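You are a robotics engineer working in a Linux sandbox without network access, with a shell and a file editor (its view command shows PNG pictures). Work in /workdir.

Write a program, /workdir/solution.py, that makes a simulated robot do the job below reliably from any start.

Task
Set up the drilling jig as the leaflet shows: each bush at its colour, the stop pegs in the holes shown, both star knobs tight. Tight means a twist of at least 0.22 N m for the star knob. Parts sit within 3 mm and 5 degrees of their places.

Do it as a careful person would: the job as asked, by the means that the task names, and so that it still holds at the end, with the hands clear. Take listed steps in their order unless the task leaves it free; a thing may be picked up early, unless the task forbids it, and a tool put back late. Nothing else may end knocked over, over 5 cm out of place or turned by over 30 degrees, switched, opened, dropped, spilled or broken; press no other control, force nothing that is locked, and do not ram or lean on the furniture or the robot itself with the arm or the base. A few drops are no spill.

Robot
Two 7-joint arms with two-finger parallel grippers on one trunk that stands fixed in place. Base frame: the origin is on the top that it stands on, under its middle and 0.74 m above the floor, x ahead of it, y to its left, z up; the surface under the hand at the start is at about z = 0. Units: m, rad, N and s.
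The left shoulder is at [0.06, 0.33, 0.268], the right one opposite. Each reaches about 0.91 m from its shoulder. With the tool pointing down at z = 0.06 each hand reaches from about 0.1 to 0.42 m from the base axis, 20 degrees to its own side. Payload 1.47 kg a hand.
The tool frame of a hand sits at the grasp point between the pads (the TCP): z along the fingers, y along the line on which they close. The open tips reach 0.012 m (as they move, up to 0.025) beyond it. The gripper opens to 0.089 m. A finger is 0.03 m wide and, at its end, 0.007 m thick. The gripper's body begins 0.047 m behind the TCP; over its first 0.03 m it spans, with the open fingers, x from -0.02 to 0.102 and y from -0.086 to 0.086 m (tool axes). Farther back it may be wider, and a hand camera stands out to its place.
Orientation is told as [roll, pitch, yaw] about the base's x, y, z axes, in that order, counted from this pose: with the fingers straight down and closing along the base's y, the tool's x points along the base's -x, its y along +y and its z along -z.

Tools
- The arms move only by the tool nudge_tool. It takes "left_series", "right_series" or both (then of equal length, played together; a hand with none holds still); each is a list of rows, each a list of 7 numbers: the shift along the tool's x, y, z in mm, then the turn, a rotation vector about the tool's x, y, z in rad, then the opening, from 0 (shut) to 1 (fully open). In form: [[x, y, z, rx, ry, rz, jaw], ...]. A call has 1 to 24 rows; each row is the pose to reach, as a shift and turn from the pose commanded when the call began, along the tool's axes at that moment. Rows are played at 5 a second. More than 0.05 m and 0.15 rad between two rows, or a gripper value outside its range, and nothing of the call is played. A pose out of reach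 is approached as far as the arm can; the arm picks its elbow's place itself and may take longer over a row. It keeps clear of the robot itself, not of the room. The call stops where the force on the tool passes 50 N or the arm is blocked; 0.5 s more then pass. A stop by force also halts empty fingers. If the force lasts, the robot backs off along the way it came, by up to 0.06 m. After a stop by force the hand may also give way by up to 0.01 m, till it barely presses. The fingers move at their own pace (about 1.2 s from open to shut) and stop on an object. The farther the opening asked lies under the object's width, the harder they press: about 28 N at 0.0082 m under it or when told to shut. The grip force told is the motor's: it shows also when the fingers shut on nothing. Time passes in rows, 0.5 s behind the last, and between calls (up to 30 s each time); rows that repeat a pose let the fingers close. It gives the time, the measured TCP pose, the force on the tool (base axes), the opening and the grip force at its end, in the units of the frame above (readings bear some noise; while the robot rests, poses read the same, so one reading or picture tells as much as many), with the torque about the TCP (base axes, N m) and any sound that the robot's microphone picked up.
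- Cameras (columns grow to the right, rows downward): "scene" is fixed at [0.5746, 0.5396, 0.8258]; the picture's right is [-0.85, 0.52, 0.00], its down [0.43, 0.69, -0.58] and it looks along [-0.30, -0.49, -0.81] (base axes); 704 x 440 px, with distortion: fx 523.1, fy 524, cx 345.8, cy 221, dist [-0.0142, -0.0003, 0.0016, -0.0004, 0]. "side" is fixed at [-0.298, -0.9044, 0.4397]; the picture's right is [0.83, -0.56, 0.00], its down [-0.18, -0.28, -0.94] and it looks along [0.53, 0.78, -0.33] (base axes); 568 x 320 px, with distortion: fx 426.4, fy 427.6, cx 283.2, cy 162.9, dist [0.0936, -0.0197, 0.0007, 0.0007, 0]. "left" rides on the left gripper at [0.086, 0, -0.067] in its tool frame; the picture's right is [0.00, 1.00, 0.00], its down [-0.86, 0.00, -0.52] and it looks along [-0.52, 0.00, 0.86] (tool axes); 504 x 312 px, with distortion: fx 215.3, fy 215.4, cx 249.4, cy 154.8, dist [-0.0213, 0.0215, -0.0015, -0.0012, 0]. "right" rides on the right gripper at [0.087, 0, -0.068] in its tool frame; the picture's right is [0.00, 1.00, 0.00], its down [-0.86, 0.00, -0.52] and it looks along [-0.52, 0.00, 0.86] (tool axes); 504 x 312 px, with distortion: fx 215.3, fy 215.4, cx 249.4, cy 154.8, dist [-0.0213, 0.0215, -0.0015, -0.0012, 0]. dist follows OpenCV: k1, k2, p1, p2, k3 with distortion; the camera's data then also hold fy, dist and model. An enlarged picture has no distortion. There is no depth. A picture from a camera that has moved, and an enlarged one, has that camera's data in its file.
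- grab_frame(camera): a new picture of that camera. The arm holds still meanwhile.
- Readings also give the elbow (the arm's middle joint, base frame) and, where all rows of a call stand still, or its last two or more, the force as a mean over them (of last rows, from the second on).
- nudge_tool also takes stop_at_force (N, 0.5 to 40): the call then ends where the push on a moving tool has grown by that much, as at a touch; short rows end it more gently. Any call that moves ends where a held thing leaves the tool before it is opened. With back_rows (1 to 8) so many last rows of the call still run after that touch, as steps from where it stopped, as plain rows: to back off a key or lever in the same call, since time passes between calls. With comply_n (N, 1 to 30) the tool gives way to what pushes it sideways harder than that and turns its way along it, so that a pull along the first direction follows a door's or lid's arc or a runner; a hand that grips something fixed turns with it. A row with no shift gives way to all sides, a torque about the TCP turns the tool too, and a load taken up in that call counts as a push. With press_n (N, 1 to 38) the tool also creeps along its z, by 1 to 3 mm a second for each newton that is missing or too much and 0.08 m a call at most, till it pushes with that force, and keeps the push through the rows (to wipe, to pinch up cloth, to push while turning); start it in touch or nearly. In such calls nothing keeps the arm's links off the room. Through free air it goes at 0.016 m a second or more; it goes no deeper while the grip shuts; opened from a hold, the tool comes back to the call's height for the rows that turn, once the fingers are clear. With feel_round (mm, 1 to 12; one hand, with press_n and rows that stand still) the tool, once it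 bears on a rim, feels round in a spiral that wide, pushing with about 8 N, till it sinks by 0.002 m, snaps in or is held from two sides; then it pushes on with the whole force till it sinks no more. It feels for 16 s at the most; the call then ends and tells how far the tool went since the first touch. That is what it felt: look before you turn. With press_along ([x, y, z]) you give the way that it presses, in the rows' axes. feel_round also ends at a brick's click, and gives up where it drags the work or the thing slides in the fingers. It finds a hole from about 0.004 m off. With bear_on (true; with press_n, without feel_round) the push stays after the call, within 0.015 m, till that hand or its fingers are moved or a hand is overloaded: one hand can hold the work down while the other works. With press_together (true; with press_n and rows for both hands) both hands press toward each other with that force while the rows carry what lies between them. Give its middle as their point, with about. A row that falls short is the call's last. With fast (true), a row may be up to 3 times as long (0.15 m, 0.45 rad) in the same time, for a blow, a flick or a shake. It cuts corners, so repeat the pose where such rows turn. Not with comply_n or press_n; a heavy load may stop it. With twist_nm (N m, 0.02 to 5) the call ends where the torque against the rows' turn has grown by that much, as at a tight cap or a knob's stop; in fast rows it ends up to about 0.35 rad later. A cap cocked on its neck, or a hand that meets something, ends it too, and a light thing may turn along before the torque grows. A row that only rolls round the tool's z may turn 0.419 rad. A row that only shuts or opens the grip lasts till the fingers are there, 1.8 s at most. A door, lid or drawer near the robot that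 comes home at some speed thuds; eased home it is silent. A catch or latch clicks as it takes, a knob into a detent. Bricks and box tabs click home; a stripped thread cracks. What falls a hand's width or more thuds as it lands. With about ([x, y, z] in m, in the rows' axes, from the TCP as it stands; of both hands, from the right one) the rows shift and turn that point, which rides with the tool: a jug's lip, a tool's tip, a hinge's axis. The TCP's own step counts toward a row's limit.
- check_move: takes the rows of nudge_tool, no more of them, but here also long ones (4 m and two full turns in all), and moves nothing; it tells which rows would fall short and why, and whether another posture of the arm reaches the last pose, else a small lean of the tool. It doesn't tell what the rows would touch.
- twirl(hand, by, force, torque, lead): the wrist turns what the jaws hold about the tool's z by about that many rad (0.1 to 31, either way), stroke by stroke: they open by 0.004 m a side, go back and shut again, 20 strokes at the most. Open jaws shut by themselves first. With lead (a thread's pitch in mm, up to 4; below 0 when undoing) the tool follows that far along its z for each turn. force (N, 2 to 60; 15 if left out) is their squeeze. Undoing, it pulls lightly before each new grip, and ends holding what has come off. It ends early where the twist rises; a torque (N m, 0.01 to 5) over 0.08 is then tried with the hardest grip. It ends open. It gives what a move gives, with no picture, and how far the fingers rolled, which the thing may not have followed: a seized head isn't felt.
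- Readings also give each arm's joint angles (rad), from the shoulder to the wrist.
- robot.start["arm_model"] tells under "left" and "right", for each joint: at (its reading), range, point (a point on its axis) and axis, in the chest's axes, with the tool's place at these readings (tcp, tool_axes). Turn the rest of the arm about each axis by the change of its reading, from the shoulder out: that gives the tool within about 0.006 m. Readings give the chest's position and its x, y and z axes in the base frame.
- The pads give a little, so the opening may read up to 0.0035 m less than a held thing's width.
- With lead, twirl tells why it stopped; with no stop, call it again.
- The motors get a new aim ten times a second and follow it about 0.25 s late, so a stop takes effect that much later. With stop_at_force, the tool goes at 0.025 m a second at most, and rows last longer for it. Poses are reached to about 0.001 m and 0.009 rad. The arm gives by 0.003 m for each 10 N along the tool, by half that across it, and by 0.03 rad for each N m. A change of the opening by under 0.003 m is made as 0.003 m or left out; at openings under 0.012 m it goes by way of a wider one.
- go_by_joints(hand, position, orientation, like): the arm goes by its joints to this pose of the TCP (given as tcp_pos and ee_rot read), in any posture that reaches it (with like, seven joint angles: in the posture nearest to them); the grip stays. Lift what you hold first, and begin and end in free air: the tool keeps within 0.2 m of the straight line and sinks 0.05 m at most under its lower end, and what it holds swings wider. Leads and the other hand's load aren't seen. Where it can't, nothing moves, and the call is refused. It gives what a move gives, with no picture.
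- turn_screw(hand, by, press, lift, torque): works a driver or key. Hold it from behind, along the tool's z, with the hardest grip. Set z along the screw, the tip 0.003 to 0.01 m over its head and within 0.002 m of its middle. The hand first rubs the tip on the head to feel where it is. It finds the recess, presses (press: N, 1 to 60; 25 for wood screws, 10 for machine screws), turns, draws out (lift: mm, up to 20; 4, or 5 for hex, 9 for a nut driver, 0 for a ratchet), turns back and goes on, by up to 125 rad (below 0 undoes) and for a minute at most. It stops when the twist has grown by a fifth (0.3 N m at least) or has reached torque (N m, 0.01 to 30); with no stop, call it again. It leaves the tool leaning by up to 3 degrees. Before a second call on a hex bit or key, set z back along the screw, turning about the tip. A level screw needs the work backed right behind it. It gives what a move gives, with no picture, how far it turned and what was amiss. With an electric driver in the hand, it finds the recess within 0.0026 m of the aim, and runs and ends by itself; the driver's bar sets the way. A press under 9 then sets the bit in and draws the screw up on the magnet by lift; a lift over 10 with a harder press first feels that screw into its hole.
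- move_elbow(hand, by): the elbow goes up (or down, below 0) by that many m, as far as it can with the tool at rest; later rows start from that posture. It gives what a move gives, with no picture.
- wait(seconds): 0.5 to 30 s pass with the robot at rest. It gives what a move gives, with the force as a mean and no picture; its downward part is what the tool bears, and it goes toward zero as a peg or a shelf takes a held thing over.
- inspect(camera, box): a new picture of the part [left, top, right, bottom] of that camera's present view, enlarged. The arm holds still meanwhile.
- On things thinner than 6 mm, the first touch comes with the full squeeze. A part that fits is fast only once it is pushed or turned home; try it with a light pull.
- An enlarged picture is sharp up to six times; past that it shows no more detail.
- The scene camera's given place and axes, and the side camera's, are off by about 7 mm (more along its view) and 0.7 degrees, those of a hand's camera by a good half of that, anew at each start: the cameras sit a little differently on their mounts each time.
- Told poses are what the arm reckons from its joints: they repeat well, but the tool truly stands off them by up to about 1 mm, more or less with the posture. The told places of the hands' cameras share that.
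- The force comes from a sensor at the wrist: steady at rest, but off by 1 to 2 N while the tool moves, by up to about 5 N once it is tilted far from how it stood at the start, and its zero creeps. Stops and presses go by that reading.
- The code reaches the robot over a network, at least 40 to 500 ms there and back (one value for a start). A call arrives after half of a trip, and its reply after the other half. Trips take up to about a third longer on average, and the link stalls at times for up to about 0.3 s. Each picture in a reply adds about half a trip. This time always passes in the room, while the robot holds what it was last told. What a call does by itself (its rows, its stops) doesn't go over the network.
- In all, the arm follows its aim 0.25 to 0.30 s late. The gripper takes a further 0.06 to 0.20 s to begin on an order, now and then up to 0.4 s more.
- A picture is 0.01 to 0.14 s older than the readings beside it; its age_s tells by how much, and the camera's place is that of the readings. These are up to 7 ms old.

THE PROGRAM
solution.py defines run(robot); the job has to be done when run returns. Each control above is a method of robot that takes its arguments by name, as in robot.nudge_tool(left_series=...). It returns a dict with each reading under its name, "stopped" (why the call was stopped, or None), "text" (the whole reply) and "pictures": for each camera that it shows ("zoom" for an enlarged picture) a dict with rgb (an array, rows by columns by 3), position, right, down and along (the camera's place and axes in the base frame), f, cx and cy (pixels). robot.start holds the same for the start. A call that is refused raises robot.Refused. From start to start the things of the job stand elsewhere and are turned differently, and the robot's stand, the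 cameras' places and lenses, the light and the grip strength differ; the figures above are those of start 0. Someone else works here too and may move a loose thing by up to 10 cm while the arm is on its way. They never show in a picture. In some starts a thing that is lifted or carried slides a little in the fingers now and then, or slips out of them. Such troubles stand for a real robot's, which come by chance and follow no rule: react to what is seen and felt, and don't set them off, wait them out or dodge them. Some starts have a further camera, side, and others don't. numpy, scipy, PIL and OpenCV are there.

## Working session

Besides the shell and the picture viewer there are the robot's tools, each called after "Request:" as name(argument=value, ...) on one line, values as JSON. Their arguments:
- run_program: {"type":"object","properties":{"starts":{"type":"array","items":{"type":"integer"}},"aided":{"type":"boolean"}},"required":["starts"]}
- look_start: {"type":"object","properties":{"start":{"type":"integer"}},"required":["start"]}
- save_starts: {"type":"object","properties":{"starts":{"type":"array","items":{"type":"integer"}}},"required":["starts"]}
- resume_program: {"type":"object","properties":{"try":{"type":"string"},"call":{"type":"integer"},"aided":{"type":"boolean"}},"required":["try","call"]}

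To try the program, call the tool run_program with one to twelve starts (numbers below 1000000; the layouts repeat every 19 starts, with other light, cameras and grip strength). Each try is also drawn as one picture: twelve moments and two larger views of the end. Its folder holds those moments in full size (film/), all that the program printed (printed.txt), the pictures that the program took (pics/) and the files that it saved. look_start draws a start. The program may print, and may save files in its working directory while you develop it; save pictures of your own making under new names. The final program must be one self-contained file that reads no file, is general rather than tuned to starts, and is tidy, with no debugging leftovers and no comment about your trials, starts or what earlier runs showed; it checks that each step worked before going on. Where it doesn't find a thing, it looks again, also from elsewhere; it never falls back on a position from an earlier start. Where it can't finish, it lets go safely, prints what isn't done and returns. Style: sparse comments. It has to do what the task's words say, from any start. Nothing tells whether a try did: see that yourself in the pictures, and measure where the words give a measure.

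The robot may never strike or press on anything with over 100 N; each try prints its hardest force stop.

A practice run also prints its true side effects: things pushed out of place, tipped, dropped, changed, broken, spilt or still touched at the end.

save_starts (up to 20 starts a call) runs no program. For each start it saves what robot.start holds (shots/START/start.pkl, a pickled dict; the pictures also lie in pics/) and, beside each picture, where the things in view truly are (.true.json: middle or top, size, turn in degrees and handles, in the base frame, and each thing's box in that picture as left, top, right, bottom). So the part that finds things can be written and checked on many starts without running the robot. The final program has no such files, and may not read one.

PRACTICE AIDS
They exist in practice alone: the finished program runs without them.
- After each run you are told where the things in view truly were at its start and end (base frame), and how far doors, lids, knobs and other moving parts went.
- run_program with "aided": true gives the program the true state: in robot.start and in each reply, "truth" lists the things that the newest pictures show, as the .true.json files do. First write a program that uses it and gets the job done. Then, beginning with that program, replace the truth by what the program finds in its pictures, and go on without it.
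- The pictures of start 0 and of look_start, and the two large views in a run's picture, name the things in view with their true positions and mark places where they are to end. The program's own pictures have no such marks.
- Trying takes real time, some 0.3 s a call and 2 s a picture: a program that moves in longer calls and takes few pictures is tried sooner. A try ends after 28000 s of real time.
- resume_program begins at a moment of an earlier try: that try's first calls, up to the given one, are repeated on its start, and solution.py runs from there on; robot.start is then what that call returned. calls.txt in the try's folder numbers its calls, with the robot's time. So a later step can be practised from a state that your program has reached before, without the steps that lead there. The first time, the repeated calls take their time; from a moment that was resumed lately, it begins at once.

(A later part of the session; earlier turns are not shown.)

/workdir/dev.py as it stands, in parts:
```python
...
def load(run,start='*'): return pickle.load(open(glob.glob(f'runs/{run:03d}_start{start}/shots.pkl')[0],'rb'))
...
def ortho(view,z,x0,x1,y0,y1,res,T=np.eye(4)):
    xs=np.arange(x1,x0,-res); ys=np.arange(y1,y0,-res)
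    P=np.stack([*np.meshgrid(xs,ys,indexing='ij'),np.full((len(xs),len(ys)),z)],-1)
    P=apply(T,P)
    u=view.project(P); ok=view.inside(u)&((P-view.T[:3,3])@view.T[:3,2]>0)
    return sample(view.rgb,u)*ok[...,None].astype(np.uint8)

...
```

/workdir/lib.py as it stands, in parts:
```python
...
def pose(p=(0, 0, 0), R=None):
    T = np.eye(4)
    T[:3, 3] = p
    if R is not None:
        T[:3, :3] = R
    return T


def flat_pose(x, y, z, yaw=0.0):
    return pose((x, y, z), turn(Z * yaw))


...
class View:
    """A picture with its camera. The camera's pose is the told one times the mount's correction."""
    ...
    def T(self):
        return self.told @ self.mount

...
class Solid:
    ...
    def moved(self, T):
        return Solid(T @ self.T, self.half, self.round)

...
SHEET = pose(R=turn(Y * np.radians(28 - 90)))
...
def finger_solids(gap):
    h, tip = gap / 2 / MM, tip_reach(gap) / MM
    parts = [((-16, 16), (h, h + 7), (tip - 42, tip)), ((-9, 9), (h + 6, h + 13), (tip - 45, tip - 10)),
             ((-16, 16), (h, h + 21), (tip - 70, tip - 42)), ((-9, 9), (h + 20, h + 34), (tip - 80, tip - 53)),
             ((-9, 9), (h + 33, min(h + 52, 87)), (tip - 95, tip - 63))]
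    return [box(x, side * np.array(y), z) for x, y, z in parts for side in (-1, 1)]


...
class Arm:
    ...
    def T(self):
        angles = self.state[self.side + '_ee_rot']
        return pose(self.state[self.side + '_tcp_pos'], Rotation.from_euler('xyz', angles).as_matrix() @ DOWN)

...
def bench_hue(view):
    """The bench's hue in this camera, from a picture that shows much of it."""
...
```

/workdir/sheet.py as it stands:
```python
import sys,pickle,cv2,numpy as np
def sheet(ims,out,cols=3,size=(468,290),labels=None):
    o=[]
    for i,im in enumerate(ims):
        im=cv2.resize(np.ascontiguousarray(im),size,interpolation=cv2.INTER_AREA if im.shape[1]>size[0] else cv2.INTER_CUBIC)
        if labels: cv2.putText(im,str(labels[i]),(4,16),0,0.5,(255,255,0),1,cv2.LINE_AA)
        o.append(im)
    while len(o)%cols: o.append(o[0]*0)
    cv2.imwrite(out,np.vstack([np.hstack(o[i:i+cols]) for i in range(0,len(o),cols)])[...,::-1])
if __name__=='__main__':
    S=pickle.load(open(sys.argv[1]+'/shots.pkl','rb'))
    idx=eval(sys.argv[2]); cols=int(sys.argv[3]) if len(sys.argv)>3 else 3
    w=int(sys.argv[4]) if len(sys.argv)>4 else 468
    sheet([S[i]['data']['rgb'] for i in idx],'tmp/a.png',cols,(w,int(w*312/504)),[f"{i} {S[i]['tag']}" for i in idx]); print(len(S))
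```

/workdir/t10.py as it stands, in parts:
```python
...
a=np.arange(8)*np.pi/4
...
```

```bash
cd /workdir; for s in 96 100 112 113; do echo "=== $s"; grep -E "^(CMP|MISSING|leaflet|marks|calibrated|plate|TROUBLE|real)" runs/015_start$s/log.txt; done
```

```text
=== 96
plate [0.253 0.004 0.   ] 0.9862668919949072
leaflet [ 0.526 -0.03   0.   ] -85.93285400555611 0.5773983906885697
calibrated right 8 [ 0.133 -0.799  0.983] [-0.179  0.376  0.42 ] [254.889  -0.15    0.   ] 0.06688516670047076 0.21402015245380962
calibrated left 8 [  4.788  -0.922 -10.993] [-0.293  0.206  0.427] [254.082   0.817   0.   ] 0.08068403659580241 0.34230736209532575
leaflet [ 0.533 -0.029  0.   ] -88.20546143597815 0.48031499327823696
leaflet [ 0.523 -0.028  0.   ] -85.50143117968732 0.547549806835414
marks ('red', 'yellow', 'green', 'blue') 0.475
MISSING ['knob']
CMP ok  holder 0.97 [0.409 0.361 0.   ] 0 0
CMP ok  bar 0.71 [-1.805 -0.88   0.   ] 0 0
CMP ok  washer 0.97 [-0.677 -0.719  0.25 ] 0 0
CMP ok  washer 0.86 [-1.229 -1.564  0.25 ] 0 0
CMP ok  fence 0.75 [-0.345 -0.157  0.517] 90 90
CMP ok  riser 0.95 [-0.582 -0.852  0.   ] 0 0
CMP ok  knob 0.76 [ 0.103 -0.477 -0.5  ] 0 0
CMP ok  red 0.76 [-0.461 -0.801  0.25 ] 0 0
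CMP ok  yellow 0.88 [ 0.306 -0.801  0.25 ] 0 0
CMP ok  green 0.74 [ 0.072 -0.966  0.713] 77 77
CMP ok  blue 0.8 [ 0.097 -0.949  0.25 ] 0 0
CMP ok  peg 0.63 [-0.554  0.145  0.   ] 0 0
CMP ok  peg 0.61 [ 0.19  -0.713  0.   ] 0 0
CMP ok  riser 0.74 [-0.917  0.654  0.   ] 0 0
CMP leaflet [([0.519, -0.024, 0.133], -88.0)]
real time 330.16875171661377 cpu 77.944664492
=== 100
plate [ 0.353 -0.053  0.   ] 0.9887579168194458
leaflet [ 0.634 -0.047  0.   ] -90.06127061846354 0.5410386349862167
calibrated right 8 [ 2.19  -4.25   3.408] [ 0.135 -0.323 -0.35 ] [355.404 -49.064   0.   ] 0.10051245402830904 0.21831654931843092
calibrated left 8 [ 8.103 -2.     1.257] [ 0.358  0.308 -0.071] [355.589 -49.44    0.   ] 0.04514903891495197 0.16593992036549488
leaflet [ 0.629 -0.045  0.   ] -89.84465273272124 0.5377594385714328
marks ('red', 'yellow', 'green', 'blue') 0.156
MISSING []
CMP ok  holder 0.87 [0.814 0.539 0.   ] 0 0
CMP BAD bar 0.59 [ 7.931 15.038  0.   ] 0 0
CMP BAD washer 0.44 [-118.537 -287.419    0.25 ] 0 0
CMP BAD fence 0.42 [-58.875 -67.183   8.575] 6 90
CMP ok  riser 0.72 [0.566 0.419 0.   ] 0 0
CMP ok  riser 0.9 [-0.087 -0.076  0.   ] 0 0
CMP ok  knob 0.78 [ 0.467 -0.315 -0.5  ] 0 0
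CMP BAD knob 0.74 [-0.517 -2.621 -6.986] 0 0
CMP ok  red 0.89 [ 0.978 -0.244 -0.25 ] 0 0
CMP ok  yellow 0.88 [0.118 0.051 0.25 ] 0 0
CMP ok  green 0.84 [-0.025  0.253  0.25 ] 0 0
CMP ok  blue 0.92 [ 0.248 -0.096 -0.25 ] 0 0
CMP ok  peg 0.76 [ 1.258 -0.398  0.   ] 0 0
CMP ok  peg 0.77 [ 0.697 -0.336  0.   ] 0 0
CMP ok  washer 0.94 [0.183 0.223 0.25 ] 0 0
CMP leaflet [([0.629, -0.045, 0.133], -90.0)]
real time 275.0228192806244 cpu 54.813410476
=== 112
plate [0.356 0.15  0.   ] 0.98341104423805
leaflet [0.612 0.097 0.   ] -88.93321822287676 0.5264877909835822
calibrated right 8 [ 0.364 -0.518  2.664] [ 0.118 -0.303 -0.158] [354.61 151.17   0.  ] 0.08175278019943526 0.1934955177213164
calibrated left 8 [ 1.067 -1.039  2.543] [ 0.078 -0.012  0.073] [355.225 150.978   0.   ] -0.060140832832120926 0.21682608103529113
leaflet [0.613 0.099 0.   ] -89.66236204551736 0.5313027237511042
marks ('red', 'yellow', 'green', 'blue') 0.1503
MISSING ['knob']
CMP ok  holder 0.95 [0.079 1.875 0.   ] 0 0
CMP BAD bar 0.57 [-6.397 16.212  0.   ] 0 0
CMP BAD washer 0.44 [ -73.73  -422.525    0.25 ] 0 0
CMP BAD fence 0.48 [ -18.249 -135.15    18.818] 90 0
CMP ok  riser 0.68 [-0.06   0.758  0.   ] 0 0
CMP ok  riser 0.81 [-0.235  1.389  0.   ] 0 0
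CMP ok  knob 0.79 [-0.555  0.65  -0.5  ] 0 0
CMP BAD yellow 0.43 [-96.202  49.883  -2.245] 0 79
CMP ok  red 0.88 [-0.285  0.645  0.25 ] 0 0
CMP ok  green 0.81 [ 0.097  0.794 -0.25 ] 0 0
CMP ok  blue 0.86 [0.009 0.419 0.25 ] 0 0
CMP ok  peg 0.65 [0.32  1.625 0.   ] 0 0
CMP ok  peg 0.75 [0.414 0.959 0.   ] 0 0
CMP ok  washer 0.96 [0.464 0.566 0.25 ] 0 0
CMP leaflet [([0.609, 0.101, 0.133], -91.0)]
real time 361.170339345932 cpu 68.762852786
=== 113
plate [0.305 0.003 0.   ] 0.9784557735480904
leaflet [ 0.574 -0.006  0.   ] -87.54226408836644 0.5939062701824641
calibrated right 8 [ 2.651  2.087 -0.013] [ 0.096 -0.27   0.074] [304.832   0.765   0.   ] 0.07964655634622272 0.22356537614922134
calibrated left 8 [-1.1   -1.249  0.295] [-0.136  0.241  0.11 ] [305.03   -0.004   0.   ] -0.017771658190220793 0.16878482368390307
leaflet [ 0.573 -0.004  0.   ] -87.91725203046833 0.5561209197921685
marks ('red', 'yellow', 'green', 'blue') 0.475
MISSING ['knob']
CMP BAD holder 0.48 [ 1.544 16.617  0.   ] 0 0
CMP ok  bar 0.81 [-0.209 -0.352  0.   ] 0 0
CMP BAD washer 0.43 [-127.326 -277.898    0.25 ] 0 0
CMP ok  fence 0.94 [ 0.038  0.971 -0.439] 0 0
CMP ok  riser 0.9 [-0.161  0.051  0.   ] 0 0
CMP ok  red 0.91 [ 0.662  0.2   -0.25 ] 0 0
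CMP ok  yellow 0.87 [0.598 0.969 0.25 ] 0 0
CMP ok  green 0.88 [ 0.29   0.356 -0.25 ] 0 0
CMP ok  blue 0.53 [-0.245  0.396  0.25 ] 180 180
CMP ok  peg 0.62 [-0.119  0.136  0.   ] 0 0
CMP ok  peg 0.72 [0.463 0.483 0.   ] 0 0
CMP ok  riser 0.83 [0.41 0.38 0.  ] 0 0
CMP ok  knob 0.78 [-0.106  0.043 -0.5  ] 0 0
CMP ok  washer 0.88 [-0.397  0.038  0.25 ] 0 0
CMP leaflet [([0.569, 0.0, 0.133], -90.0)]
real time 340.71587586402893 cpu 76.386970329
```

```bash
cd /workdir && grep -vE "^   #[0-9]+ . (nudge|go_by|check)" runs/015_start100/log.txt | sed -n 22,200p | cut -c1-220; python3 sheet.py runs/015_start100 "range(20,44)" 4 390
```

```text
   #44 l picture 18 run.learn_camera zoom 1.3
   #46 l picture 19 run.learn_camera zoom 1.4
calibrated left 8 [ 8.103 -2.     1.257] [ 0.358  0.308 -0.071] [355.589 -49.44    0.   ] 0.04514903891495197 0.16593992036549488
   #49 r picture 20 find_leaflet.overview zoom 1.0
leaflet [ 0.629 -0.045  0.   ] -89.84465273272124 0.5377594385714328
   #51 r picture 21 <module>.run zoom 2.6
   #54 l picture 22 glance.overview zoom 1.0
   #56 l picture 23 glance.overview zoom 1.0
   #58 l picture 24 glance.overview zoom 1.0
   #60 l picture 25 glance.overview zoom 1.0
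   #63 r picture 26 glance.overview zoom 1.0
   #65 r picture 27 glance.overview zoom 1.0
   #67 r picture 28 glance.overview zoom 1.0
   #69 r picture 29 glance.overview zoom 1.0
candidates holder [(np.float64(0.69), [440.0, -362.0, 11.0]), (np.float64(0.4), [440.0, -282.0, 11.0])]
   #71 r picture 30 pursue.examine zoom 1.2
      tried holder 0.67 0.87 [ 441.82  -362.459   11.   ] 0
      tried holder 0.54 0.87 [ 441.814 -362.461   11.   ] 0
FOUND holder 0.87 [ 441.814 -362.461   11.   ] tilt 0 yaw -3
candidates bar [(np.float64(0.62), [423.0, 222.0, 27.0]), (np.float64(0.51), [463.0, 278.0, 7.0]), (np.float64(0.41), [391.0, 158.0, 7.0]), (np.float64(0.25), [64.0, -259.0, 7.0])]
   #74 l picture 31 pursue.examine zoom 1.1
      tried bar 0.57 0.59 [430.931 232.038  27.   ] 0
      tried bar 0.56 0.44 [409.993 201.427  17.87 ] 0
      tried bar 0.55 0.48 [401.877 202.466   2.309] 0
      tried bar 0.51 0.58 [430.929 232.057  27.   ] 0
marks ('red', 'yellow', 'green', 'blue') 0.156
FOUND bar 0.59 [430.931 232.038  27.   ] tilt 0 yaw -27
candidates washer [(np.float64(0.53), [111.0, -258.0, 23.0]), (np.float64(0.5), [365.0, 103.0, 1.0]), (np.float64(0.47), [165.0, -108.0, 1.0]), (np.float64(0.46), [84.0, -243.0, 23.0]), (np.float64(0.45), [386.0, 91.0, 1
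   !! refused go_by_joints go_by_joints was refused: it found no way there; nothing moved
   !! refused go_by_joints go_by_joints was refused: it found no way there; nothing moved
   !! refused go_by_joints go_by_joints was refused: it found no way there; nothing moved
   #76 l picture 32 pursue.examine zoom 3.3
      tried washer 0.26 0.31 [  90.08  -282.097   23.25 ] 0
   #78 l picture 33 pursue.examine zoom 3.5
      tried washer 0.22 0.15 [381.223 124.208  23.25 ] 0
      tried washer 0.17 0.14 [378.123 121.207   1.25 ] 0
   #81 r picture 34 pursue.examine zoom 3.1
      tried washer 0.42 0.44 [ 169.463 -108.419   23.25 ] 0
FOUND washer 0.44 [ 169.463 -108.419   23.25 ] tilt 0 yaw 0
   !! refused go_by_joints go_by_joints was refused: it found no way there; nothing moved
   !! refused go_by_joints go_by_joints was refused: it found no way there; nothing moved
   !! refused go_by_joints go_by_joints was refused: it found no way there; nothing moved
   #89 l picture 35 pursue.examine zoom 5.5
      tried washer 0.14 0.05 [  65.451 -249.453   23.25 ] 0
      tried washer 0.14 0.06 [  65.194 -255.538    1.25 ] 0
candidates fence [(np.float64(0.62), [473.0, -412.0, 40.0]), (np.float64(0.57), [533.0, -341.0, 25.0]), (np.float64(0.45), [-25.0, 112.0, 25.0]), (np.float64(0.44), [-19.0, -117.0, 25.0]), (np.float64(0.44), [418.0, -117
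   #92 r picture 36 pursue.examine zoom 1.5
      tried fence 0.41 0.48 [ 478.612 -407.588   31.575] 90
      tried fence 0.39 0.36 [ 475.722 -405.265   37.71 ] 1
      tried fence 0.39 0.26 [ 479.484 -405.666   40.433] 0
      tried fence 0.37 0.39 [ 475.005 -409.137   23.016] 90
      tried fence 0.34 0.23 [ 476.324 -392.978   25.87 ] 179
FOUND fence 0.42 [ 478.612 -407.588   31.575] tilt 90 yaw 86
candidates riser [(np.float64(0.59), [228.0, -231.0, 15.0]), (np.float64(0.57), [149.0, 147.0, 15.0]), (np.float64(0.51), [287.0, 214.0, 18.0]), (np.float64(0.48), [420.0, -272.0, 33.0]), (np.float64(0.48), [411.0, -149.
   #94 r picture 37 pursue.examine zoom 2.1
      tried riser 0.47 0.72 [ 227.565 -232.581   15.   ] 0
      tried riser 0.4 0.72 [ 227.566 -232.581   15.   ] 0
      tried riser 0.33 0.47 [ 226.859 -229.586   13.151] 90
FOUND riser 0.72 [ 227.566 -232.581   15.   ] tilt 0 yaw 24
   #97 l picture 38 pursue.examine zoom 2.2
      tried riser 0.65 0.9 [149.912 146.924  15.   ] 0
      tried riser 0.48 0.9 [149.913 146.924  15.   ] 0
FOUND riser 0.9 [149.913 146.924  15.   ] tilt 0 yaw 27
candidates knob [(np.float64(0.63), [276.0, -432.0, 18.0]), (np.float64(0.46), [162.0, -120.0, 16.0]), (np.float64(0.45), [168.0, -96.0, 16.0]), (np.float64(0.41), [186.0, -114.0, 16.0]), (np.float64(0.41), [86.0, 258.0,
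   #100 r picture 39 pursue.examine zoom 2.6
      tried yellow 0.35 0.24 [ 273.959 -437.293   20.   ] 0
      tried yellow 0.34 0.15 [ 262.866 -433.348   12.071] 78
      tried yellow 0.34 0.18 [ 261.401 -431.835   12.031] 79
      tried yellow 0.26 0.16 [ 270.522 -435.514    6.5  ] 180
      tried peg 0.33 0.31 [ 268.503 -439.965   11.026] 90
      tried peg 0.31 0.31 [ 274.705 -430.104   11.001] 90
      tried peg 0.28 0.16 [ 273.556 -437.578    3.757] 180
      tried peg 0.26 0.17 [ 273.535 -441.907   23.   ] 0
      tried knob 0.74 0.78 [ 273.464 -437.312   18.5  ] 0
      tried knob 0.69 0.78 [ 273.467 -437.315   18.5  ] 0
      tried knob 0.63 0.6 [ 268.265 -433.995   18.014] 50
      tried knob 0.58 0.5 [ 268.977 -432.969   18.004] 50
FOUND knob 0.78 [ 273.467 -437.315   18.5  ] tilt 0 yaw -3
   #102 r picture 40 pursue.examine zoom 2.6
      tried yellow 0.33 0.41 [ 173.991 -115.079   11.992] 80
      tried yellow 0.3 0.32 [ 172.259 -115.207   12.011] 79
      tried yellow 0.29 0.25 [ 170.079 -107.072   20.   ] 0
      tried yellow 0.26 0.28 [ 167.966 -111.135    6.5  ] 180
      tried peg 0.29 0.29 [ 172.694 -112.095   11.059] 89
      tried peg 0.27 0.19 [ 172.611 -112.148   11.039] 91
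      tried peg 0.25 0.36 [ 170.723 -105.862    9.   ] 180
      tried peg 0.22 0.2 [ 167.964 -102.217   23.   ] 0
      tried knob 0.67 0.67 [ 169.207 -108.58    18.5  ] 0
      tried knob 0.59 0.74 [ 168.483 -110.621   12.014] 0
      tried knob 0.55 0.34 [ 164.823 -111.909   17.929] 51
      tried knob 0.53 0.41 [ 169.61  -108.711    6.5  ] 180
      tried knob 0.51 0.39 [ 165.32  -112.529   18.073] 49
FOUND knob 0.74 [ 168.483 -110.621   12.014] tilt 0 yaw 10
candidates red [(np.float64(0.66), [414.0, -347.0, 35.0]), (np.float64(0.33), [431.0, 286.0, 12.0])]
   #104 r picture 41 pursue.examine zoom 3.0
      tried red 0.65 0.89 [ 418.978 -341.244   28.5  ] 0
FOUND red 0.89 [ 418.978 -341.244   28.5  ] tilt 0 yaw 0
candidates yellow [(np.float64(0.84), [471.0, -116.0, 20.0]), (np.float64(0.57), [393.0, -569.0, 7.0]), (np.float64(0.53), [300.0, -368.0, 12.0]), (np.float64(0.4), [408.0, -371.0, 27.0]), (np.float64(0.4), [417.0, -257.
   #106 r picture 42 pursue.examine zoom 2.5
      tried yellow 0.75 0.88 [ 471.118 -115.949   20.   ] 0
      tried peg 0.63 0.67 [ 469.303 -116.792   13.265] 0
      tried peg 0.47 0.46 [ 467.376 -117.678    9.   ] 180
FOUND yellow 0.88 [ 471.118 -115.949   20.   ] tilt 0 yaw 0
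candidates green [(np.float64(0.66), [273.0, -306.0, 20.0])]
   #108 r picture 43 pursue.examine zoom 2.9
      tried green 0.64 0.84 [ 270.975 -305.747   20.   ] 0
FOUND green 0.84 [ 270.975 -305.747   20.   ] tilt 0 yaw 0
candidates blue [(np.float64(0.72), [417.0, -296.0, 35.0])]
   #110 r picture 44 pursue.examine zoom 2.9
      tried blue 0.67 0.92 [ 421.248 -301.096   28.5  ] 0
FOUND blue 0.92 [ 421.248 -301.096   28.5  ] tilt 0 yaw 0
candidates peg [(np.float64(0.74), [399.0, -566.0, 23.0]), (np.float64(0.66), [309.0, -374.0, 23.0]), (np.float64(0.32), [498.0, -314.0, 11.0]), (np.float64(0.3), [219.0, -201.0, 23.0]), (np.float64(0.3), [483.0, -290.0,
   #112 r picture 45 pursue.examine zoom 2.3
      tried yellow 0.55 0.41 [ 399.897 -565.318   20.   ] 0
      tried yellow 0.47 0.28 [ 393.612 -560.937   12.016] 79
      tried yellow 0.47 0.28 [ 391.482 -559.927    5.993] 79
      tried yellow 0.42 0.43 [ 394.334 -561.912    6.5  ] 180
      tried peg 0.64 0.76 [ 401.258 -566.398   23.   ] 0
      tried peg 0.47 0.37 [ 400.463 -565.918    3.67 ] 180
FOUND peg 0.76 [ 401.258 -566.398   23.   ] tilt 0 yaw 0
   #114 r picture 46 pursue.examine zoom 2.6
      tried yellow 0.5 0.29 [ 299.577 -373.129   12.015] 80
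      tried yellow 0.48 0.25 [ 300.376 -372.756   12.008] 80
      tried yellow 0.47 0.35 [ 307.971 -375.015   20.   ] 0
      tried yellow 0.38 0.34 [ 300.069 -374.568    6.5  ] 180
      tried peg 0.7 0.77 [ 309.697 -375.336   23.   ] 0
FOUND peg 0.77 [ 309.697 -375.336   23.   ] tilt 0 yaw 0
   #117 l picture 47 glance.overview zoom 1.0
   #119 l picture 48 glance.overview zoom 1.0
   #121 l picture 49 glance.overview zoom 1.0
   #123 l picture 50 glance.overview zoom 1.0
   #126 r picture 51 glance.overview zoom 1.0
   #128 r picture 52 glance.overview zoom 1.0
   #130 r picture 53 glance.overview zoom 1.0
   #132 r picture 54 glance.overview zoom 1.0
candidates washer [(np.float64(0.63), [299.0, 220.0, 1.0]), (np.float64(0.62), [293.0, 229.0, 23.0]), (np.float64(0.58), [287.0, 181.0, 23.0]), (np.float64(0.57), [293.0, 169.0, 1.0]), (np.float64(0.49), [365.0, 103.0, 1
   #135 l picture 55 pursue.examine zoom 3.7
      tried washer 0.55 0.94 [293.183 227.223  23.25 ] 0
      tried washer 0.48 0.29 [279.896 230.372   1.25 ] 0
FOUND washer 0.94 [293.183 227.223  23.25 ] tilt 0 yaw 0
MISSING []
CMP ok  holder 0.87 [0.814 0.539 0.   ] 0 0
CMP BAD bar 0.59 [ 7.931 15.038  0.   ] 0 0
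CMP BAD washer 0.44 [-118.537 -287.419    0.25 ] 0 0
CMP BAD fence 0.42 [-58.875 -67.183   8.575] 6 90
CMP ok  riser 0.72 [0.566 0.419 0.   ] 0 0
CMP ok  riser 0.9 [-0.087 -0.076  0.   ] 0 0
CMP ok  knob 0.78 [ 0.467 -0.315 -0.5  ] 0 0
CMP BAD knob 0.74 [-0.517 -2.621 -6.986] 0 0
CMP ok  red 0.89 [ 0.978 -0.244 -0.25 ] 0 0
CMP ok  yellow 0.88 [0.118 0.051 0.25 ] 0 0
CMP ok  green 0.84 [-0.025  0.253  0.25 ] 0 0
CMP ok  blue 0.92 [ 0.248 -0.096 -0.25 ] 0 0
CMP ok  peg 0.76 [ 1.258 -0.398  0.   ] 0 0
CMP ok  peg 0.77 [ 0.697 -0.336  0.   ] 0 0
CMP ok  washer 0.94 [0.183 0.223 0.25 ] 0 0
CMP leaflet [([0.629, -0.045, 0.133], -90.0)]
real time 275.0228192806244 cpu 54.813410476
56
```

View /workdir/tmp/a.png

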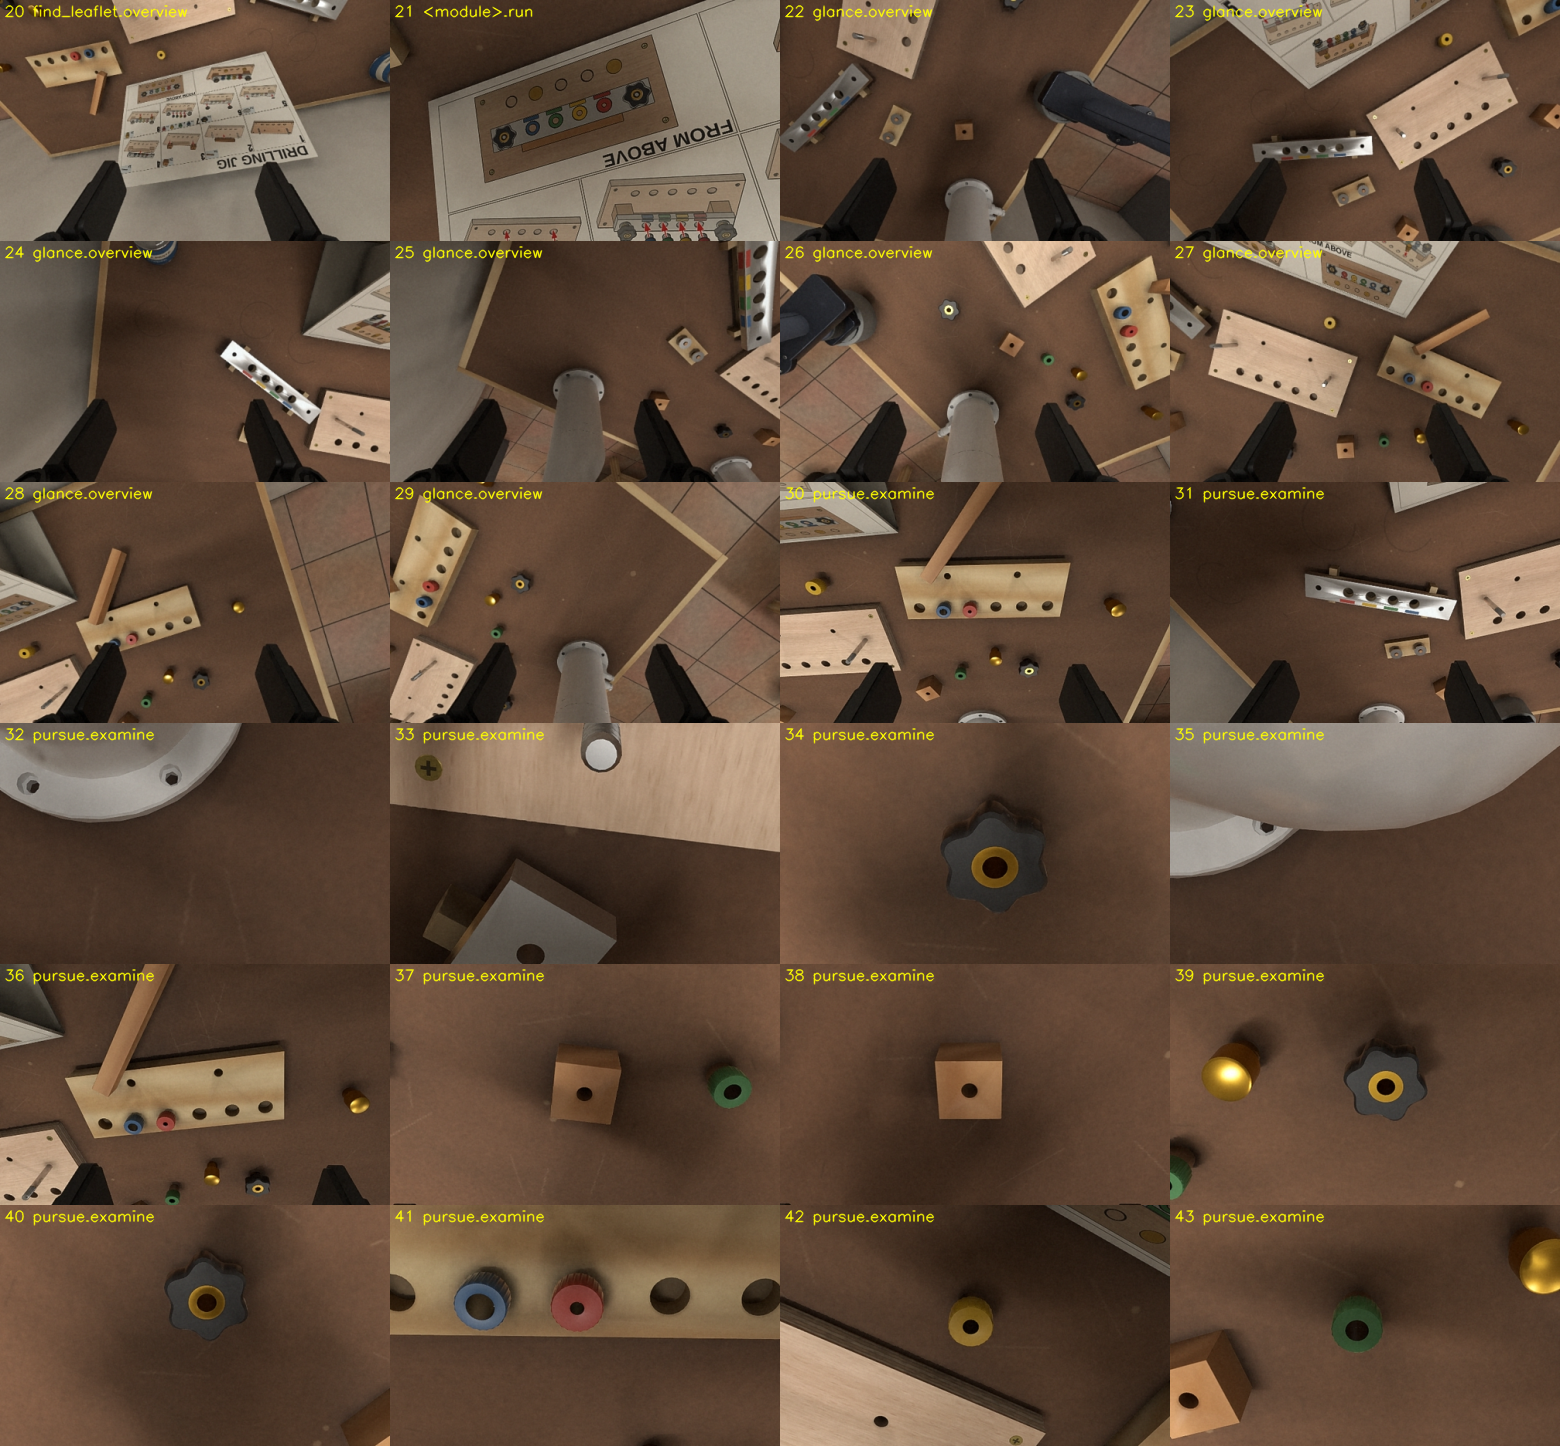

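```bash
cd /workdir && cat t12.py | head -30; for s in 96 112 113; do echo "=== $s"; grep -E "^(candidates|FOUND|   !!|.*examine)" runs/015_start$s/log.txt | sed 's/np.float64//g' | grep -A9 -E "candidates (knob|holder|bar|fence|yellow)" | cut -c1-200 | head -70; done
```

```text
from t10 import *
import lib
def sv(s,hue=None,mount=None):
    v=View(s['data'],mount); v.screens=[b.moved(s['T'][s['hand']]) for b in lib.finger_solids(s['gap'][s['hand']])]; v.hue=bench_hue(v) if hue is None else hue; return v
if __name__=='__main__':
  ims=[]
  for run,st in [(7,2),(8,21),(8,27),(8,33),(8,37)]:
    S=load(run,st); v=sv(S[0]); t=time.time()
    G=sorted(scan(v,'plate',grid((0.3,0.05),0.2,0.4,step_for('plate')),[]),key=lambda g:-g[0])
    R=[judge([v],SHAPES['plate'],g[1],(10,10,0,0,0,3),0.012) for g in G[:3]]
    print(run,st,time.time()-t,[(round(g[0],2),g[1][:2,3],round(r[1],2)) for g,r in zip(G,R)])
    P=R[0][0]; t=time.time()
    G=guesses(v,'leaflet',grid(apply(P,[0.23,0,0]),0.1,0.18,0.008).reshape(-1,3),0.008)
    L=judge([v],SHAPES['leaflet'],G[0][1],(10,10,0,0,0,3),0.012); tr=([t for s in S for t in s['truth'] if t['name']=='leaflet']+[dict(centre=0,yaw=0)])[0]
    print('   ',time.time()-t,G[0][0],L[1],apply(L[0],[.0965,0,0]),np.degrees(yaw_of(L[0]))-90,tr['centre'],tr['yaw'])
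    ims.append(draw(v,[(SHAPES['plate'],P),(SHAPES['leaflet'],L[0])],2))
    if st==27:
        for p in ('beech','pine','birch','grey','black','brass','yellow','red','green','blue'): ims.append(np.dstack([paint_map(v,p)*255]*3).astype(np.uint8))
  sheet(ims,'tmp/a.png',4,(490,303))
=== 96
candidates holder [((0.85), [323.0, -304.0, 11.0]), ((0.38), [322.0, -184.0, 11.0])]
   #72 r picture 30 pursue.examine zoom 1.2
FOUND holder 0.97 [ 322.409 -304.639   11.   ] tilt 0 yaw 0
candidates bar [((0.58), [298.0, 296.0, 27.0]), ((0.52), [298.0, 248.0, 7.0]), ((0.41), [306.0, 368.0, 7.0]), ((0.35), [290.0, 200.0, 7.0]), ((0.31), [426.0, -128.0, 27.0])]
   #75 l picture 31 pursue.examine zoom 1.3
FOUND bar 0.71 [296.195 297.12   27.   ] tilt 0 yaw -1
candidates washer [((0.75), [210.0, 336.0, 1.0]), ((0.66), [216.0, 390.0, 23.0]), ((0.49), [-27.0, 323.0, 23.0]), ((0.46), [-26.0, -322.0, 23.0]), ((0.41), [-14.0, -340.0, 23.0])]
   #77 l picture 32 pursue.examine zoom 3.6
FOUND washer 0.97 [219.323 343.281  23.25 ] tilt 0 yaw 0
   #82 l picture 33 pursue.examine zoom 3.3
FOUND washer 0.86 [213.771 390.436  23.25 ] tilt 0 yaw 0
candidates fence [((0.63), [366.0, -116.0, 25.0]), ((0.6), [355.0, -324.0, 40.0]), ((0.52), [355.0, -280.0, 40.0]), ((0.49), [350.0, -83.0, 25.0]), ((0.47), [191.0, -40.0, 36.0])]
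   #85 r picture 34 pursue.examine zoom 1.3
FOUND fence 0.75 [ 366.95  -114.536    9.516] tilt 90 yaw 110
candidates riser [((0.66), [111.0, 12.0, 15.0]), ((0.64), [352.0, -366.0, 33.0]), ((0.63), [352.0, -309.0, 33.0]), ((0.61), [159.0, 258.0, 15.0]), ((0.6), [352.0, -330.0, 33.0])]
   #88 l picture 35 pursue.examine zoom 2.3
   #91 r picture 36 pursue.examine zoom 2.5
   #94 r picture 37 pursue.examine zoom 2.6
   #97 l picture 38 pursue.examine zoom 2.2
FOUND riser 0.95 [159.418 257.148  15.   ] tilt 0 yaw 29
candidates knob [((0.55), [109.0, -387.0, 18.0]), ((0.54), [318.0, 309.0, 16.0]), ((0.53), [321.0, 345.0, 16.0]), ((0.51), [99.0, -117.0, 18.0]), ((0.51), [459.0, 156.0, 18.0])]
   #99 l picture 39 pursue.examine zoom 2.7
   #102 l picture 40 pursue.examine zoom 2.6
   #105 r picture 41 pursue.examine zoom 2.9
FOUND knob 0.76 [ 104.103 -116.477   18.5  ] tilt 0 yaw 52
candidates red [((0.61), [217.0, -321.0, 20.0]), ((0.42), [279.0, 354.0, 12.0]), ((0.33), [333.0, -96.0, 12.0]), ((0.27), [133.0, -324.0, 12.0]), ((0.21), [106.0, -414.0, 12.0])]
   #107 r picture 42 pursue.examine zoom 3.0
FOUND red 0.76 [ 215.539 -320.801   20.   ] tilt 0 yaw 0
candidates yellow [((0.73), [210.0, -174.0, 20.0]), ((0.71), [199.0, -489.0, 20.0]), ((0.61), [226.0, -447.0, 20.0]), ((0.58), [118.0, -405.0, 20.0]), ((0.38), [295.0, -408.0, 27.0])]
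   #109 r picture 43 pursue.examine zoom 2.4
FOUND yellow 0.88 [ 209.306 -175.801   20.   ] tilt 0 yaw 0
candidates green [((0.47), [400.0, -381.0, 12.0]), ((0.4), [357.0, -204.0, 27.0]), ((0.36), [309.0, -210.0, 27.0]), ((0.29), [348.0, -249.0, 27.0]), ((0.28), [222.0, 126.0, 23.0])]
   #111 r picture 44 pursue.examine zoom 2.8
FOUND green 0.74 [ 399.656 -383.119   12.193] tilt 77 yaw -2
candidates blue [((0.71), [240.0, -225.0, 20.0])]
   #113 r picture 45 pursue.examine zoom 2.5
FOUND blue 0.8 [ 240.097 -226.949   20.   ] tilt 0 yaw 0
candidates peg [((0.61), [199.0, -489.0, 23.0]), ((0.55), [226.0, -447.0, 23.0]), ((0.52), [121.0, -408.0, 23.0]), ((0.4), [375.0, -195.0, 11.0]), ((0.37), [339.0, 3.0, 23.0])]
--
candidates knob [((0.58), [318.0, 276.0, 16.0]), ((0.57), [318.0, 324.0, 16.0]), ((0.52), [321.0, 345.0, 16.0]), ((0.51), [109.0, -402.0, 18.0]), ((0.51), [57.0, -9.0, 18.0])]
   #141 l picture 57 pursue.examine zoom 2.7
   #144 l picture 58 pursue.examine zoom 2.8
   #147 l picture 59 pursue.examine zoom 2.9
candidates knob [((0.61), [318.0, 339.0, 16.0]), ((0.6), [315.0, 252.0, 16.0]), ((0.55), [109.0, -387.0, 18.0]), ((0.54), [318.0, 285.0, 16.0]), ((0.48), [130.0, -408.0, 16.0])]
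   #167 l picture 68 pursue.examine zoom 2.8
   #170 l picture 69 pursue.examine zoom 2.6
   #173 l picture 70 pursue.examine zoom 2.7
=== 112
candidates holder [((0.79), [423.0, -154.0, 11.0]), ((0.44), [423.0, -74.0, 11.0])]
   #72 r picture 30 pursue.examine zoom 1.1
FOUND holder 0.95 [ 422.079 -153.125   11.   ] tilt 0 yaw 0
candidates bar [((0.54), [415.0, 406.0, 27.0]), ((0.41), [455.0, 342.0, 7.0]), ((0.33), [392.0, 470.0, 7.0]), ((0.24), [631.0, 318.0, 27.0]), ((0.22), [-17.0, 62.0, 7.0])]
   #75 l picture 31 pursue.examine zoom 1.1
FOUND bar 0.57 [410.603 421.212  27.   ] tilt 0 yaw 26
candidates washer [((0.75), [143.0, 72.0, 1.0]), ((0.45), [458.0, 288.0, 1.0]), ((0.45), [38.0, -267.0, 23.0]), ((0.41), [92.0, 390.0, 23.0]), ((0.4), [-16.0, 321.0, 23.0])]
   #77 l picture 32 pursue.examine zoom 3.2
FOUND washer 0.44 [145.27   68.475  23.25 ] tilt 0 yaw 0
   #79 l picture 33 pursue.examine zoom 3.5
   !! refused go_by_joints go_by_joints was refused: it found no way there; nothing moved
   !! refused go_by_joints go_by_joints was refused: it found no way there; nothing moved
candidates fence [((0.63), [456.0, -201.0, 40.0]), ((0.6), [456.0, -135.0, 40.0]), ((0.58), [489.0, -59.0, 25.0]), ((0.48), [-25.0, 116.0, 25.0]), ((0.44), [428.0, -103.0, 40.0])]
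   #82 r picture 34 pursue.examine zoom 1.4
FOUND fence 0.48 [ 465.751 -190.12    34.318] tilt 0 yaw 0
candidates riser [((0.63), [146.0, 162.0, 15.0]), ((0.63), [461.0, 174.0, 15.0]), ((0.61), [452.0, -75.0, 33.0]), ((0.56), [452.0, -150.0, 33.0]), ((0.54), [494.0, -69.0, 18.0])]
   #85 l picture 35 pursue.examine zoom 2.2
FOUND riser 0.68 [145.94  160.758  15.   ] tilt 0 yaw 41
   #87 l picture 36 pursue.examine zoom 2.2
FOUND riser 0.81 [461.765 172.389  15.   ] tilt 0 yaw -4
candidates knob [((0.64), [170.0, -156.0, 18.0]), ((0.57), [506.0, -39.0, 16.0]), ((0.53), [314.0, 3.0, 16.0]), ((0.52), [161.0, 75.0, 16.0]), ((0.52), [509.0, -69.0, 16.0])]
   #90 r picture 37 pursue.examine zoom 2.5
FOUND knob 0.79 [ 173.445 -160.35    18.5  ] tilt 0 yaw 49
   #92 r picture 38 pursue.examine zoom 2.6
   #95 l picture 39 pursue.examine zoom 2.5
   #97 l picture 40 pursue.examine zoom 2.6
FOUND yellow 0.43 [148.252  75.035  12.054] tilt 79 yaw 68
candidates red [((0.59), [353.0, -147.0, 20.0]), ((0.34), [375.0, 450.0, 12.0]), ((0.23), [387.0, 528.0, 12.0])]
   #100 r picture 41 pursue.examine zoom 2.5
FOUND red 0.88 [ 351.715 -149.355   20.   ] tilt 0 yaw 0
candidates yellow [((0.87), [242.0, 21.0, 20.0]), ((0.66), [245.0, -240.0, 7.0]), ((0.57), [326.0, -243.0, 12.0]), ((0.42), [347.0, -255.0, 12.0]), ((0.38), [389.0, -51.0, 27.0])]
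candidates green [((0.68), [392.0, -168.0, 35.0])]
   #103 r picture 42 pursue.examine zoom 2.5
FOUND green 0.81 [ 398.097 -174.206   28.5  ] tilt 0 yaw 0
candidates blue [((0.75), [317.0, -9.0, 20.0])]
   #105 r picture 43 pursue.examine zoom 2.4
FOUND blue 0.86 [317.009  -9.581  20.   ] tilt 0 yaw 0
candidates peg [((0.84), [242.0, 21.0, 23.0]), ((0.69), [245.0, -240.0, 23.0]), ((0.55), [335.0, -246.0, 23.0]), ((0.39), [500.0, -15.0, 11.0]), ((0.34), [464.0, -24.0, 11.0])]
   #108 l picture 44 pursue.examine zoom 2.3
   #111 r picture 45 pursue.examine zoom 2.4
--
candidates knob [((0.52), [518.0, 72.0, 16.0]), ((0.5), [506.0, -39.0, 16.0]), ((0.5), [509.0, -60.0, 16.0]), ((0.45), [77.0, -255.0, 18.0]), ((0.44), [134.0, 348.0, 18.0])]
   #137 l picture 56 pursue.examine zoom 3.2
   #140 r picture 57 pursue.examine zoom 2.5
   #143 r picture 58 pursue.examine zoom 2.5
   !! refused go_by_joints go_by_joints was refused: it found no way there; nothing moved
   !! refused go_by_joints go_by_joints was refused: it found no way there; nothing moved
   #150 l picture 59 pursue.examine zoom 4.1
candidates knob [((0.53), [506.0, -39.0, 16.0]), ((0.49), [77.0, -255.0, 18.0]), ((0.49), [506.0, -15.0, 16.0]), ((0.49), [32.0, 39.0, 16.0]), ((0.44), [488.0, 312.0, 18.0])]
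   #170 r picture 68 pursue.examine zoom 2.7
   !! refused go_by_joints go_by_joints was refused: it found no way there; nothing moved
   !! refused go_by_joints go_by_joints was refused: it found no way there; nothing moved
   !! refused go_by_joints go_by_joints was refused: it found no way there; nothing moved
   #177 l picture 69 pursue.examine zoom 4.4
   #180 r picture 70 pursue.examine zoom 2.6
   #183 l picture 71 pursue.examine zoom 2.5
=== 113
candidates holder [((0.61), [349.0, -313.0, 11.0]), ((0.35), [357.0, -225.0, 11.0]), ((0.22), [205.0, -625.0, 11.0])]
   #73 r picture 30 pursue.examine zoom 1.2
FOUND holder 0.48 [ 349.544 -292.383   11.   ] tilt 0 yaw -5
candidates bar [((0.7), [389.0, 303.0, 27.0]), ((0.41), [389.0, 215.0, 7.0]), ((0.35), [413.0, 367.0, 7.0]), ((0.3), [485.0, -33.0, 27.0]), ((0.28), [461.0, 87.0, 27.0])]
   #76 l picture 31 pursue.examine zoom 1.3
FOUND bar 0.81 [388.791 298.648  27.   ] tilt 0 yaw -7
candidates washer [((0.73), [150.0, -61.0, 1.0]), ((0.49), [-24.0, 323.0, 23.0]), ((0.44), [456.0, -214.0, 1.0]), ((0.44), [-27.0, -322.0, 23.0]), ((0.44), [129.0, -334.0, 23.0])]
   #79 r picture 32 pursue.examine zoom 3.2
FOUND washer 0.43 [152.674 -61.898  23.25 ] tilt 0 yaw 0
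   #81 r picture 33 pursue.examine zoom 3.0
candidates fence [((0.65), [526.0, -325.0, 25.0]), ((0.59), [378.0, -357.0, 40.0]), ((0.52), [384.0, -264.0, 40.0]), ((0.45), [553.0, -357.0, 12.0]), ((0.44), [351.0, -325.0, 40.0])]
   #86 r picture 34 pursue.examine zoom 1.4
FOUND fence 0.94 [ 526.057 -327.05    25.061] tilt 0 yaw 43
candidates riser [((0.73), [372.0, -391.0, 33.0]), ((0.66), [153.0, 26.0, 15.0]), ((0.58), [384.0, -214.0, 33.0]), ((0.57), [381.0, -286.0, 33.0]), ((0.54), [75.0, 206.0, 15.0])]
   #88 r picture 35 pursue.examine zoom 2.4
   #91 l picture 36 pursue.examine zoom 2.3
FOUND riser 0.9 [151.839  25.051  15.   ] tilt 0 yaw 32
   #94 r picture 37 pursue.examine zoom 2.3
   #97 r picture 38 pursue.examine zoom 2.5
candidates knob [((0.62), [420.0, 350.0, 16.0]), ((0.58), [414.0, 311.0, 16.0]), ((0.56), [405.0, 242.0, 16.0]), ((0.54), [60.0, -1.0, 18.0]), ((0.53), [186.0, -238.0, 18.0])]
   #100 l picture 39 pursue.examine zoom 3.1
   #103 l picture 40 pursue.examine zoom 3.1
   #106 l picture 41 pursue.examine zoom 2.8
   #109 r picture 42 pursue.examine zoom 2.5
candidates red [((0.68), [327.0, -283.0, 35.0]), ((0.3), [375.0, 353.0, 12.0])]
   #111 r picture 43 pursue.examine zoom 2.5
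FOUND red 0.91 [ 325.662 -286.8     28.5  ] tilt 0 yaw 0
candidates yellow [((0.86), [417.0, -124.0, 20.0]), ((0.6), [321.0, -367.0, 35.0]), ((0.56), [192.0, -232.0, 20.0]), ((0.55), [324.0, -427.0, 12.0]), ((0.54), [318.0, -406.0, 35.0])]
   #113 r picture 44 pursue.examine zoom 2.7
FOUND yellow 0.87 [ 416.598 -124.031   20.   ] tilt 0 yaw 0
candidates green [((0.67), [318.0, -319.0, 35.0])]
   #115 r picture 45 pursue.examine zoom 2.5
FOUND green 0.88 [ 322.29  -326.644   28.5  ] tilt 0 yaw 0
candidates blue [((0.35), [441.0, -202.0, 20.0]), ((0.3), [453.0, -223.0, 20.0])]
   #117 r picture 46 pursue.examine zoom 2.6
FOUND blue 0.53 [ 453.755 -209.604    6.5  ] tilt 180 yaw 180
candidates peg [((0.64), [324.0, -409.0, 38.0]), ((0.64), [318.0, -373.0, 38.0]), ((0.64), [324.0, -427.0, 11.0]), ((0.52), [288.0, 200.0, 23.0]), ((0.47), [192.0, -229.0, 23.0])]
--
candidates knob [((0.58), [207.0, -238.0, 16.0]), ((0.56), [417.0, 341.0, 16.0]), ((0.54), [186.0, -238.0, 18.0]), ((0.53), [405.0, 260.0, 16.0]), ((0.51), [414.0, 320.0, 16.0])]
   #155 r picture 59 pursue.examine zoom 2.5
FOUND knob 0.78 [ 192.894 -234.957   18.5  ] tilt 0 yaw 53
   #158 l picture 60 pursue.examine zoom 2.6
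   #161 l picture 61 pursue.examine zoom 2.9
candidates washer [((0.8), [288.0, 263.0, 23.0]), ((0.77), [279.0, 215.0, 23.0]), ((0.5), [99.0, 275.0, 23.0]), ((0.48), [-27.0, 320.0, 23.0]), ((0.44), [126.0, -334.0, 23.0])]
   #181 l picture 70 pursue.examine zoom 3.0
FOUND washer 0.88 [287.603 263.038  23.25 ] tilt 0 yaw 0
candidates knob [((0.62), [420.0, 356.0, 16.0]), ((0.6), [417.0, 338.0, 16.0]), ((0.57), [405.0, 239.0, 16.0]), ((0.56), [411.0, 290.0, 16.0]), ((0.56), [405.0, 266.0, 16.0])]
   #183 l picture 71 pursue.examine zoom 2.5
   #186 l picture 72 pursue.examine zoom 2.5
   #189 l picture 73 pursue.examine zoom 2.6
   #192 l picture 74 pursue.examine zoom 2.5
```

```bash
cd /workdir && cat > t14.py <<'E'
from dev import *
import lib, types
lib.log=print
def sv(s):
    v=View(s['data'],s['mount'],s['hue']); v.tool=s['T'][s['hand']]; v.screens=[b.moved(v.tool) for b in lib.finger_solids(s['gap'][s['hand']])]
    if v.hue is None: v.hue=bench_hue(v)
    return v
def truth_of(S,name): 
    return list({tuple(t['centre']):t for s in S for t in s['truth'] or [] if t['name']==name}.values())
if __name__=='__main__':
    ims=[]
    for st in (96,100,112,113):
        S=load(15,st); R=pickle.load(open(f'runs/015_start{st}/room.pkl','rb'))
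        i=[k for k,s in enumerate(S) if 'leaflet' in s][0]
        t=truth_of(S,'leaflet')[0]; T=flat_pose(*t['centre'][:2],0,np.radians(t['yaw']+90))@pose((-.0965,0,0))
        print(t)
        v=sv(S[i-1]); ims.append(ortho(v,0,-0.03,0.33,-0.24,0.24,0.0007,T@SHEET))
    sheet(ims,'tmp/a.png',2,(686,514))
E
python3 t14.py
```

```text
{'name': 'leaflet', 'centre': [0.519, -0.024, 0.133], 'size': [0.42, 0.193, 0.265], 'yaw': -88.0, 'tilt': 0, 'foot_top_z': [0.0, 0.265]}
{'name': 'leaflet', 'centre': [0.629, -0.045, 0.133], 'size': [0.42, 0.193, 0.265], 'yaw': -90.0, 'tilt': 0, 'foot_top_z': [0.0, 0.265]}
{'name': 'leaflet', 'centre': [0.609, 0.101, 0.133], 'size': [0.42, 0.193, 0.265], 'yaw': -91.0, 'tilt': 0, 'foot_top_z': [0.0, 0.265]}
{'name': 'leaflet', 'centre': [0.569, 0.0, 0.133], 'size': [0.42, 0.193, 0.265], 'yaw': -90.0, 'tilt': 0, 'foot_top_z': [0.0, 0.265]}
```

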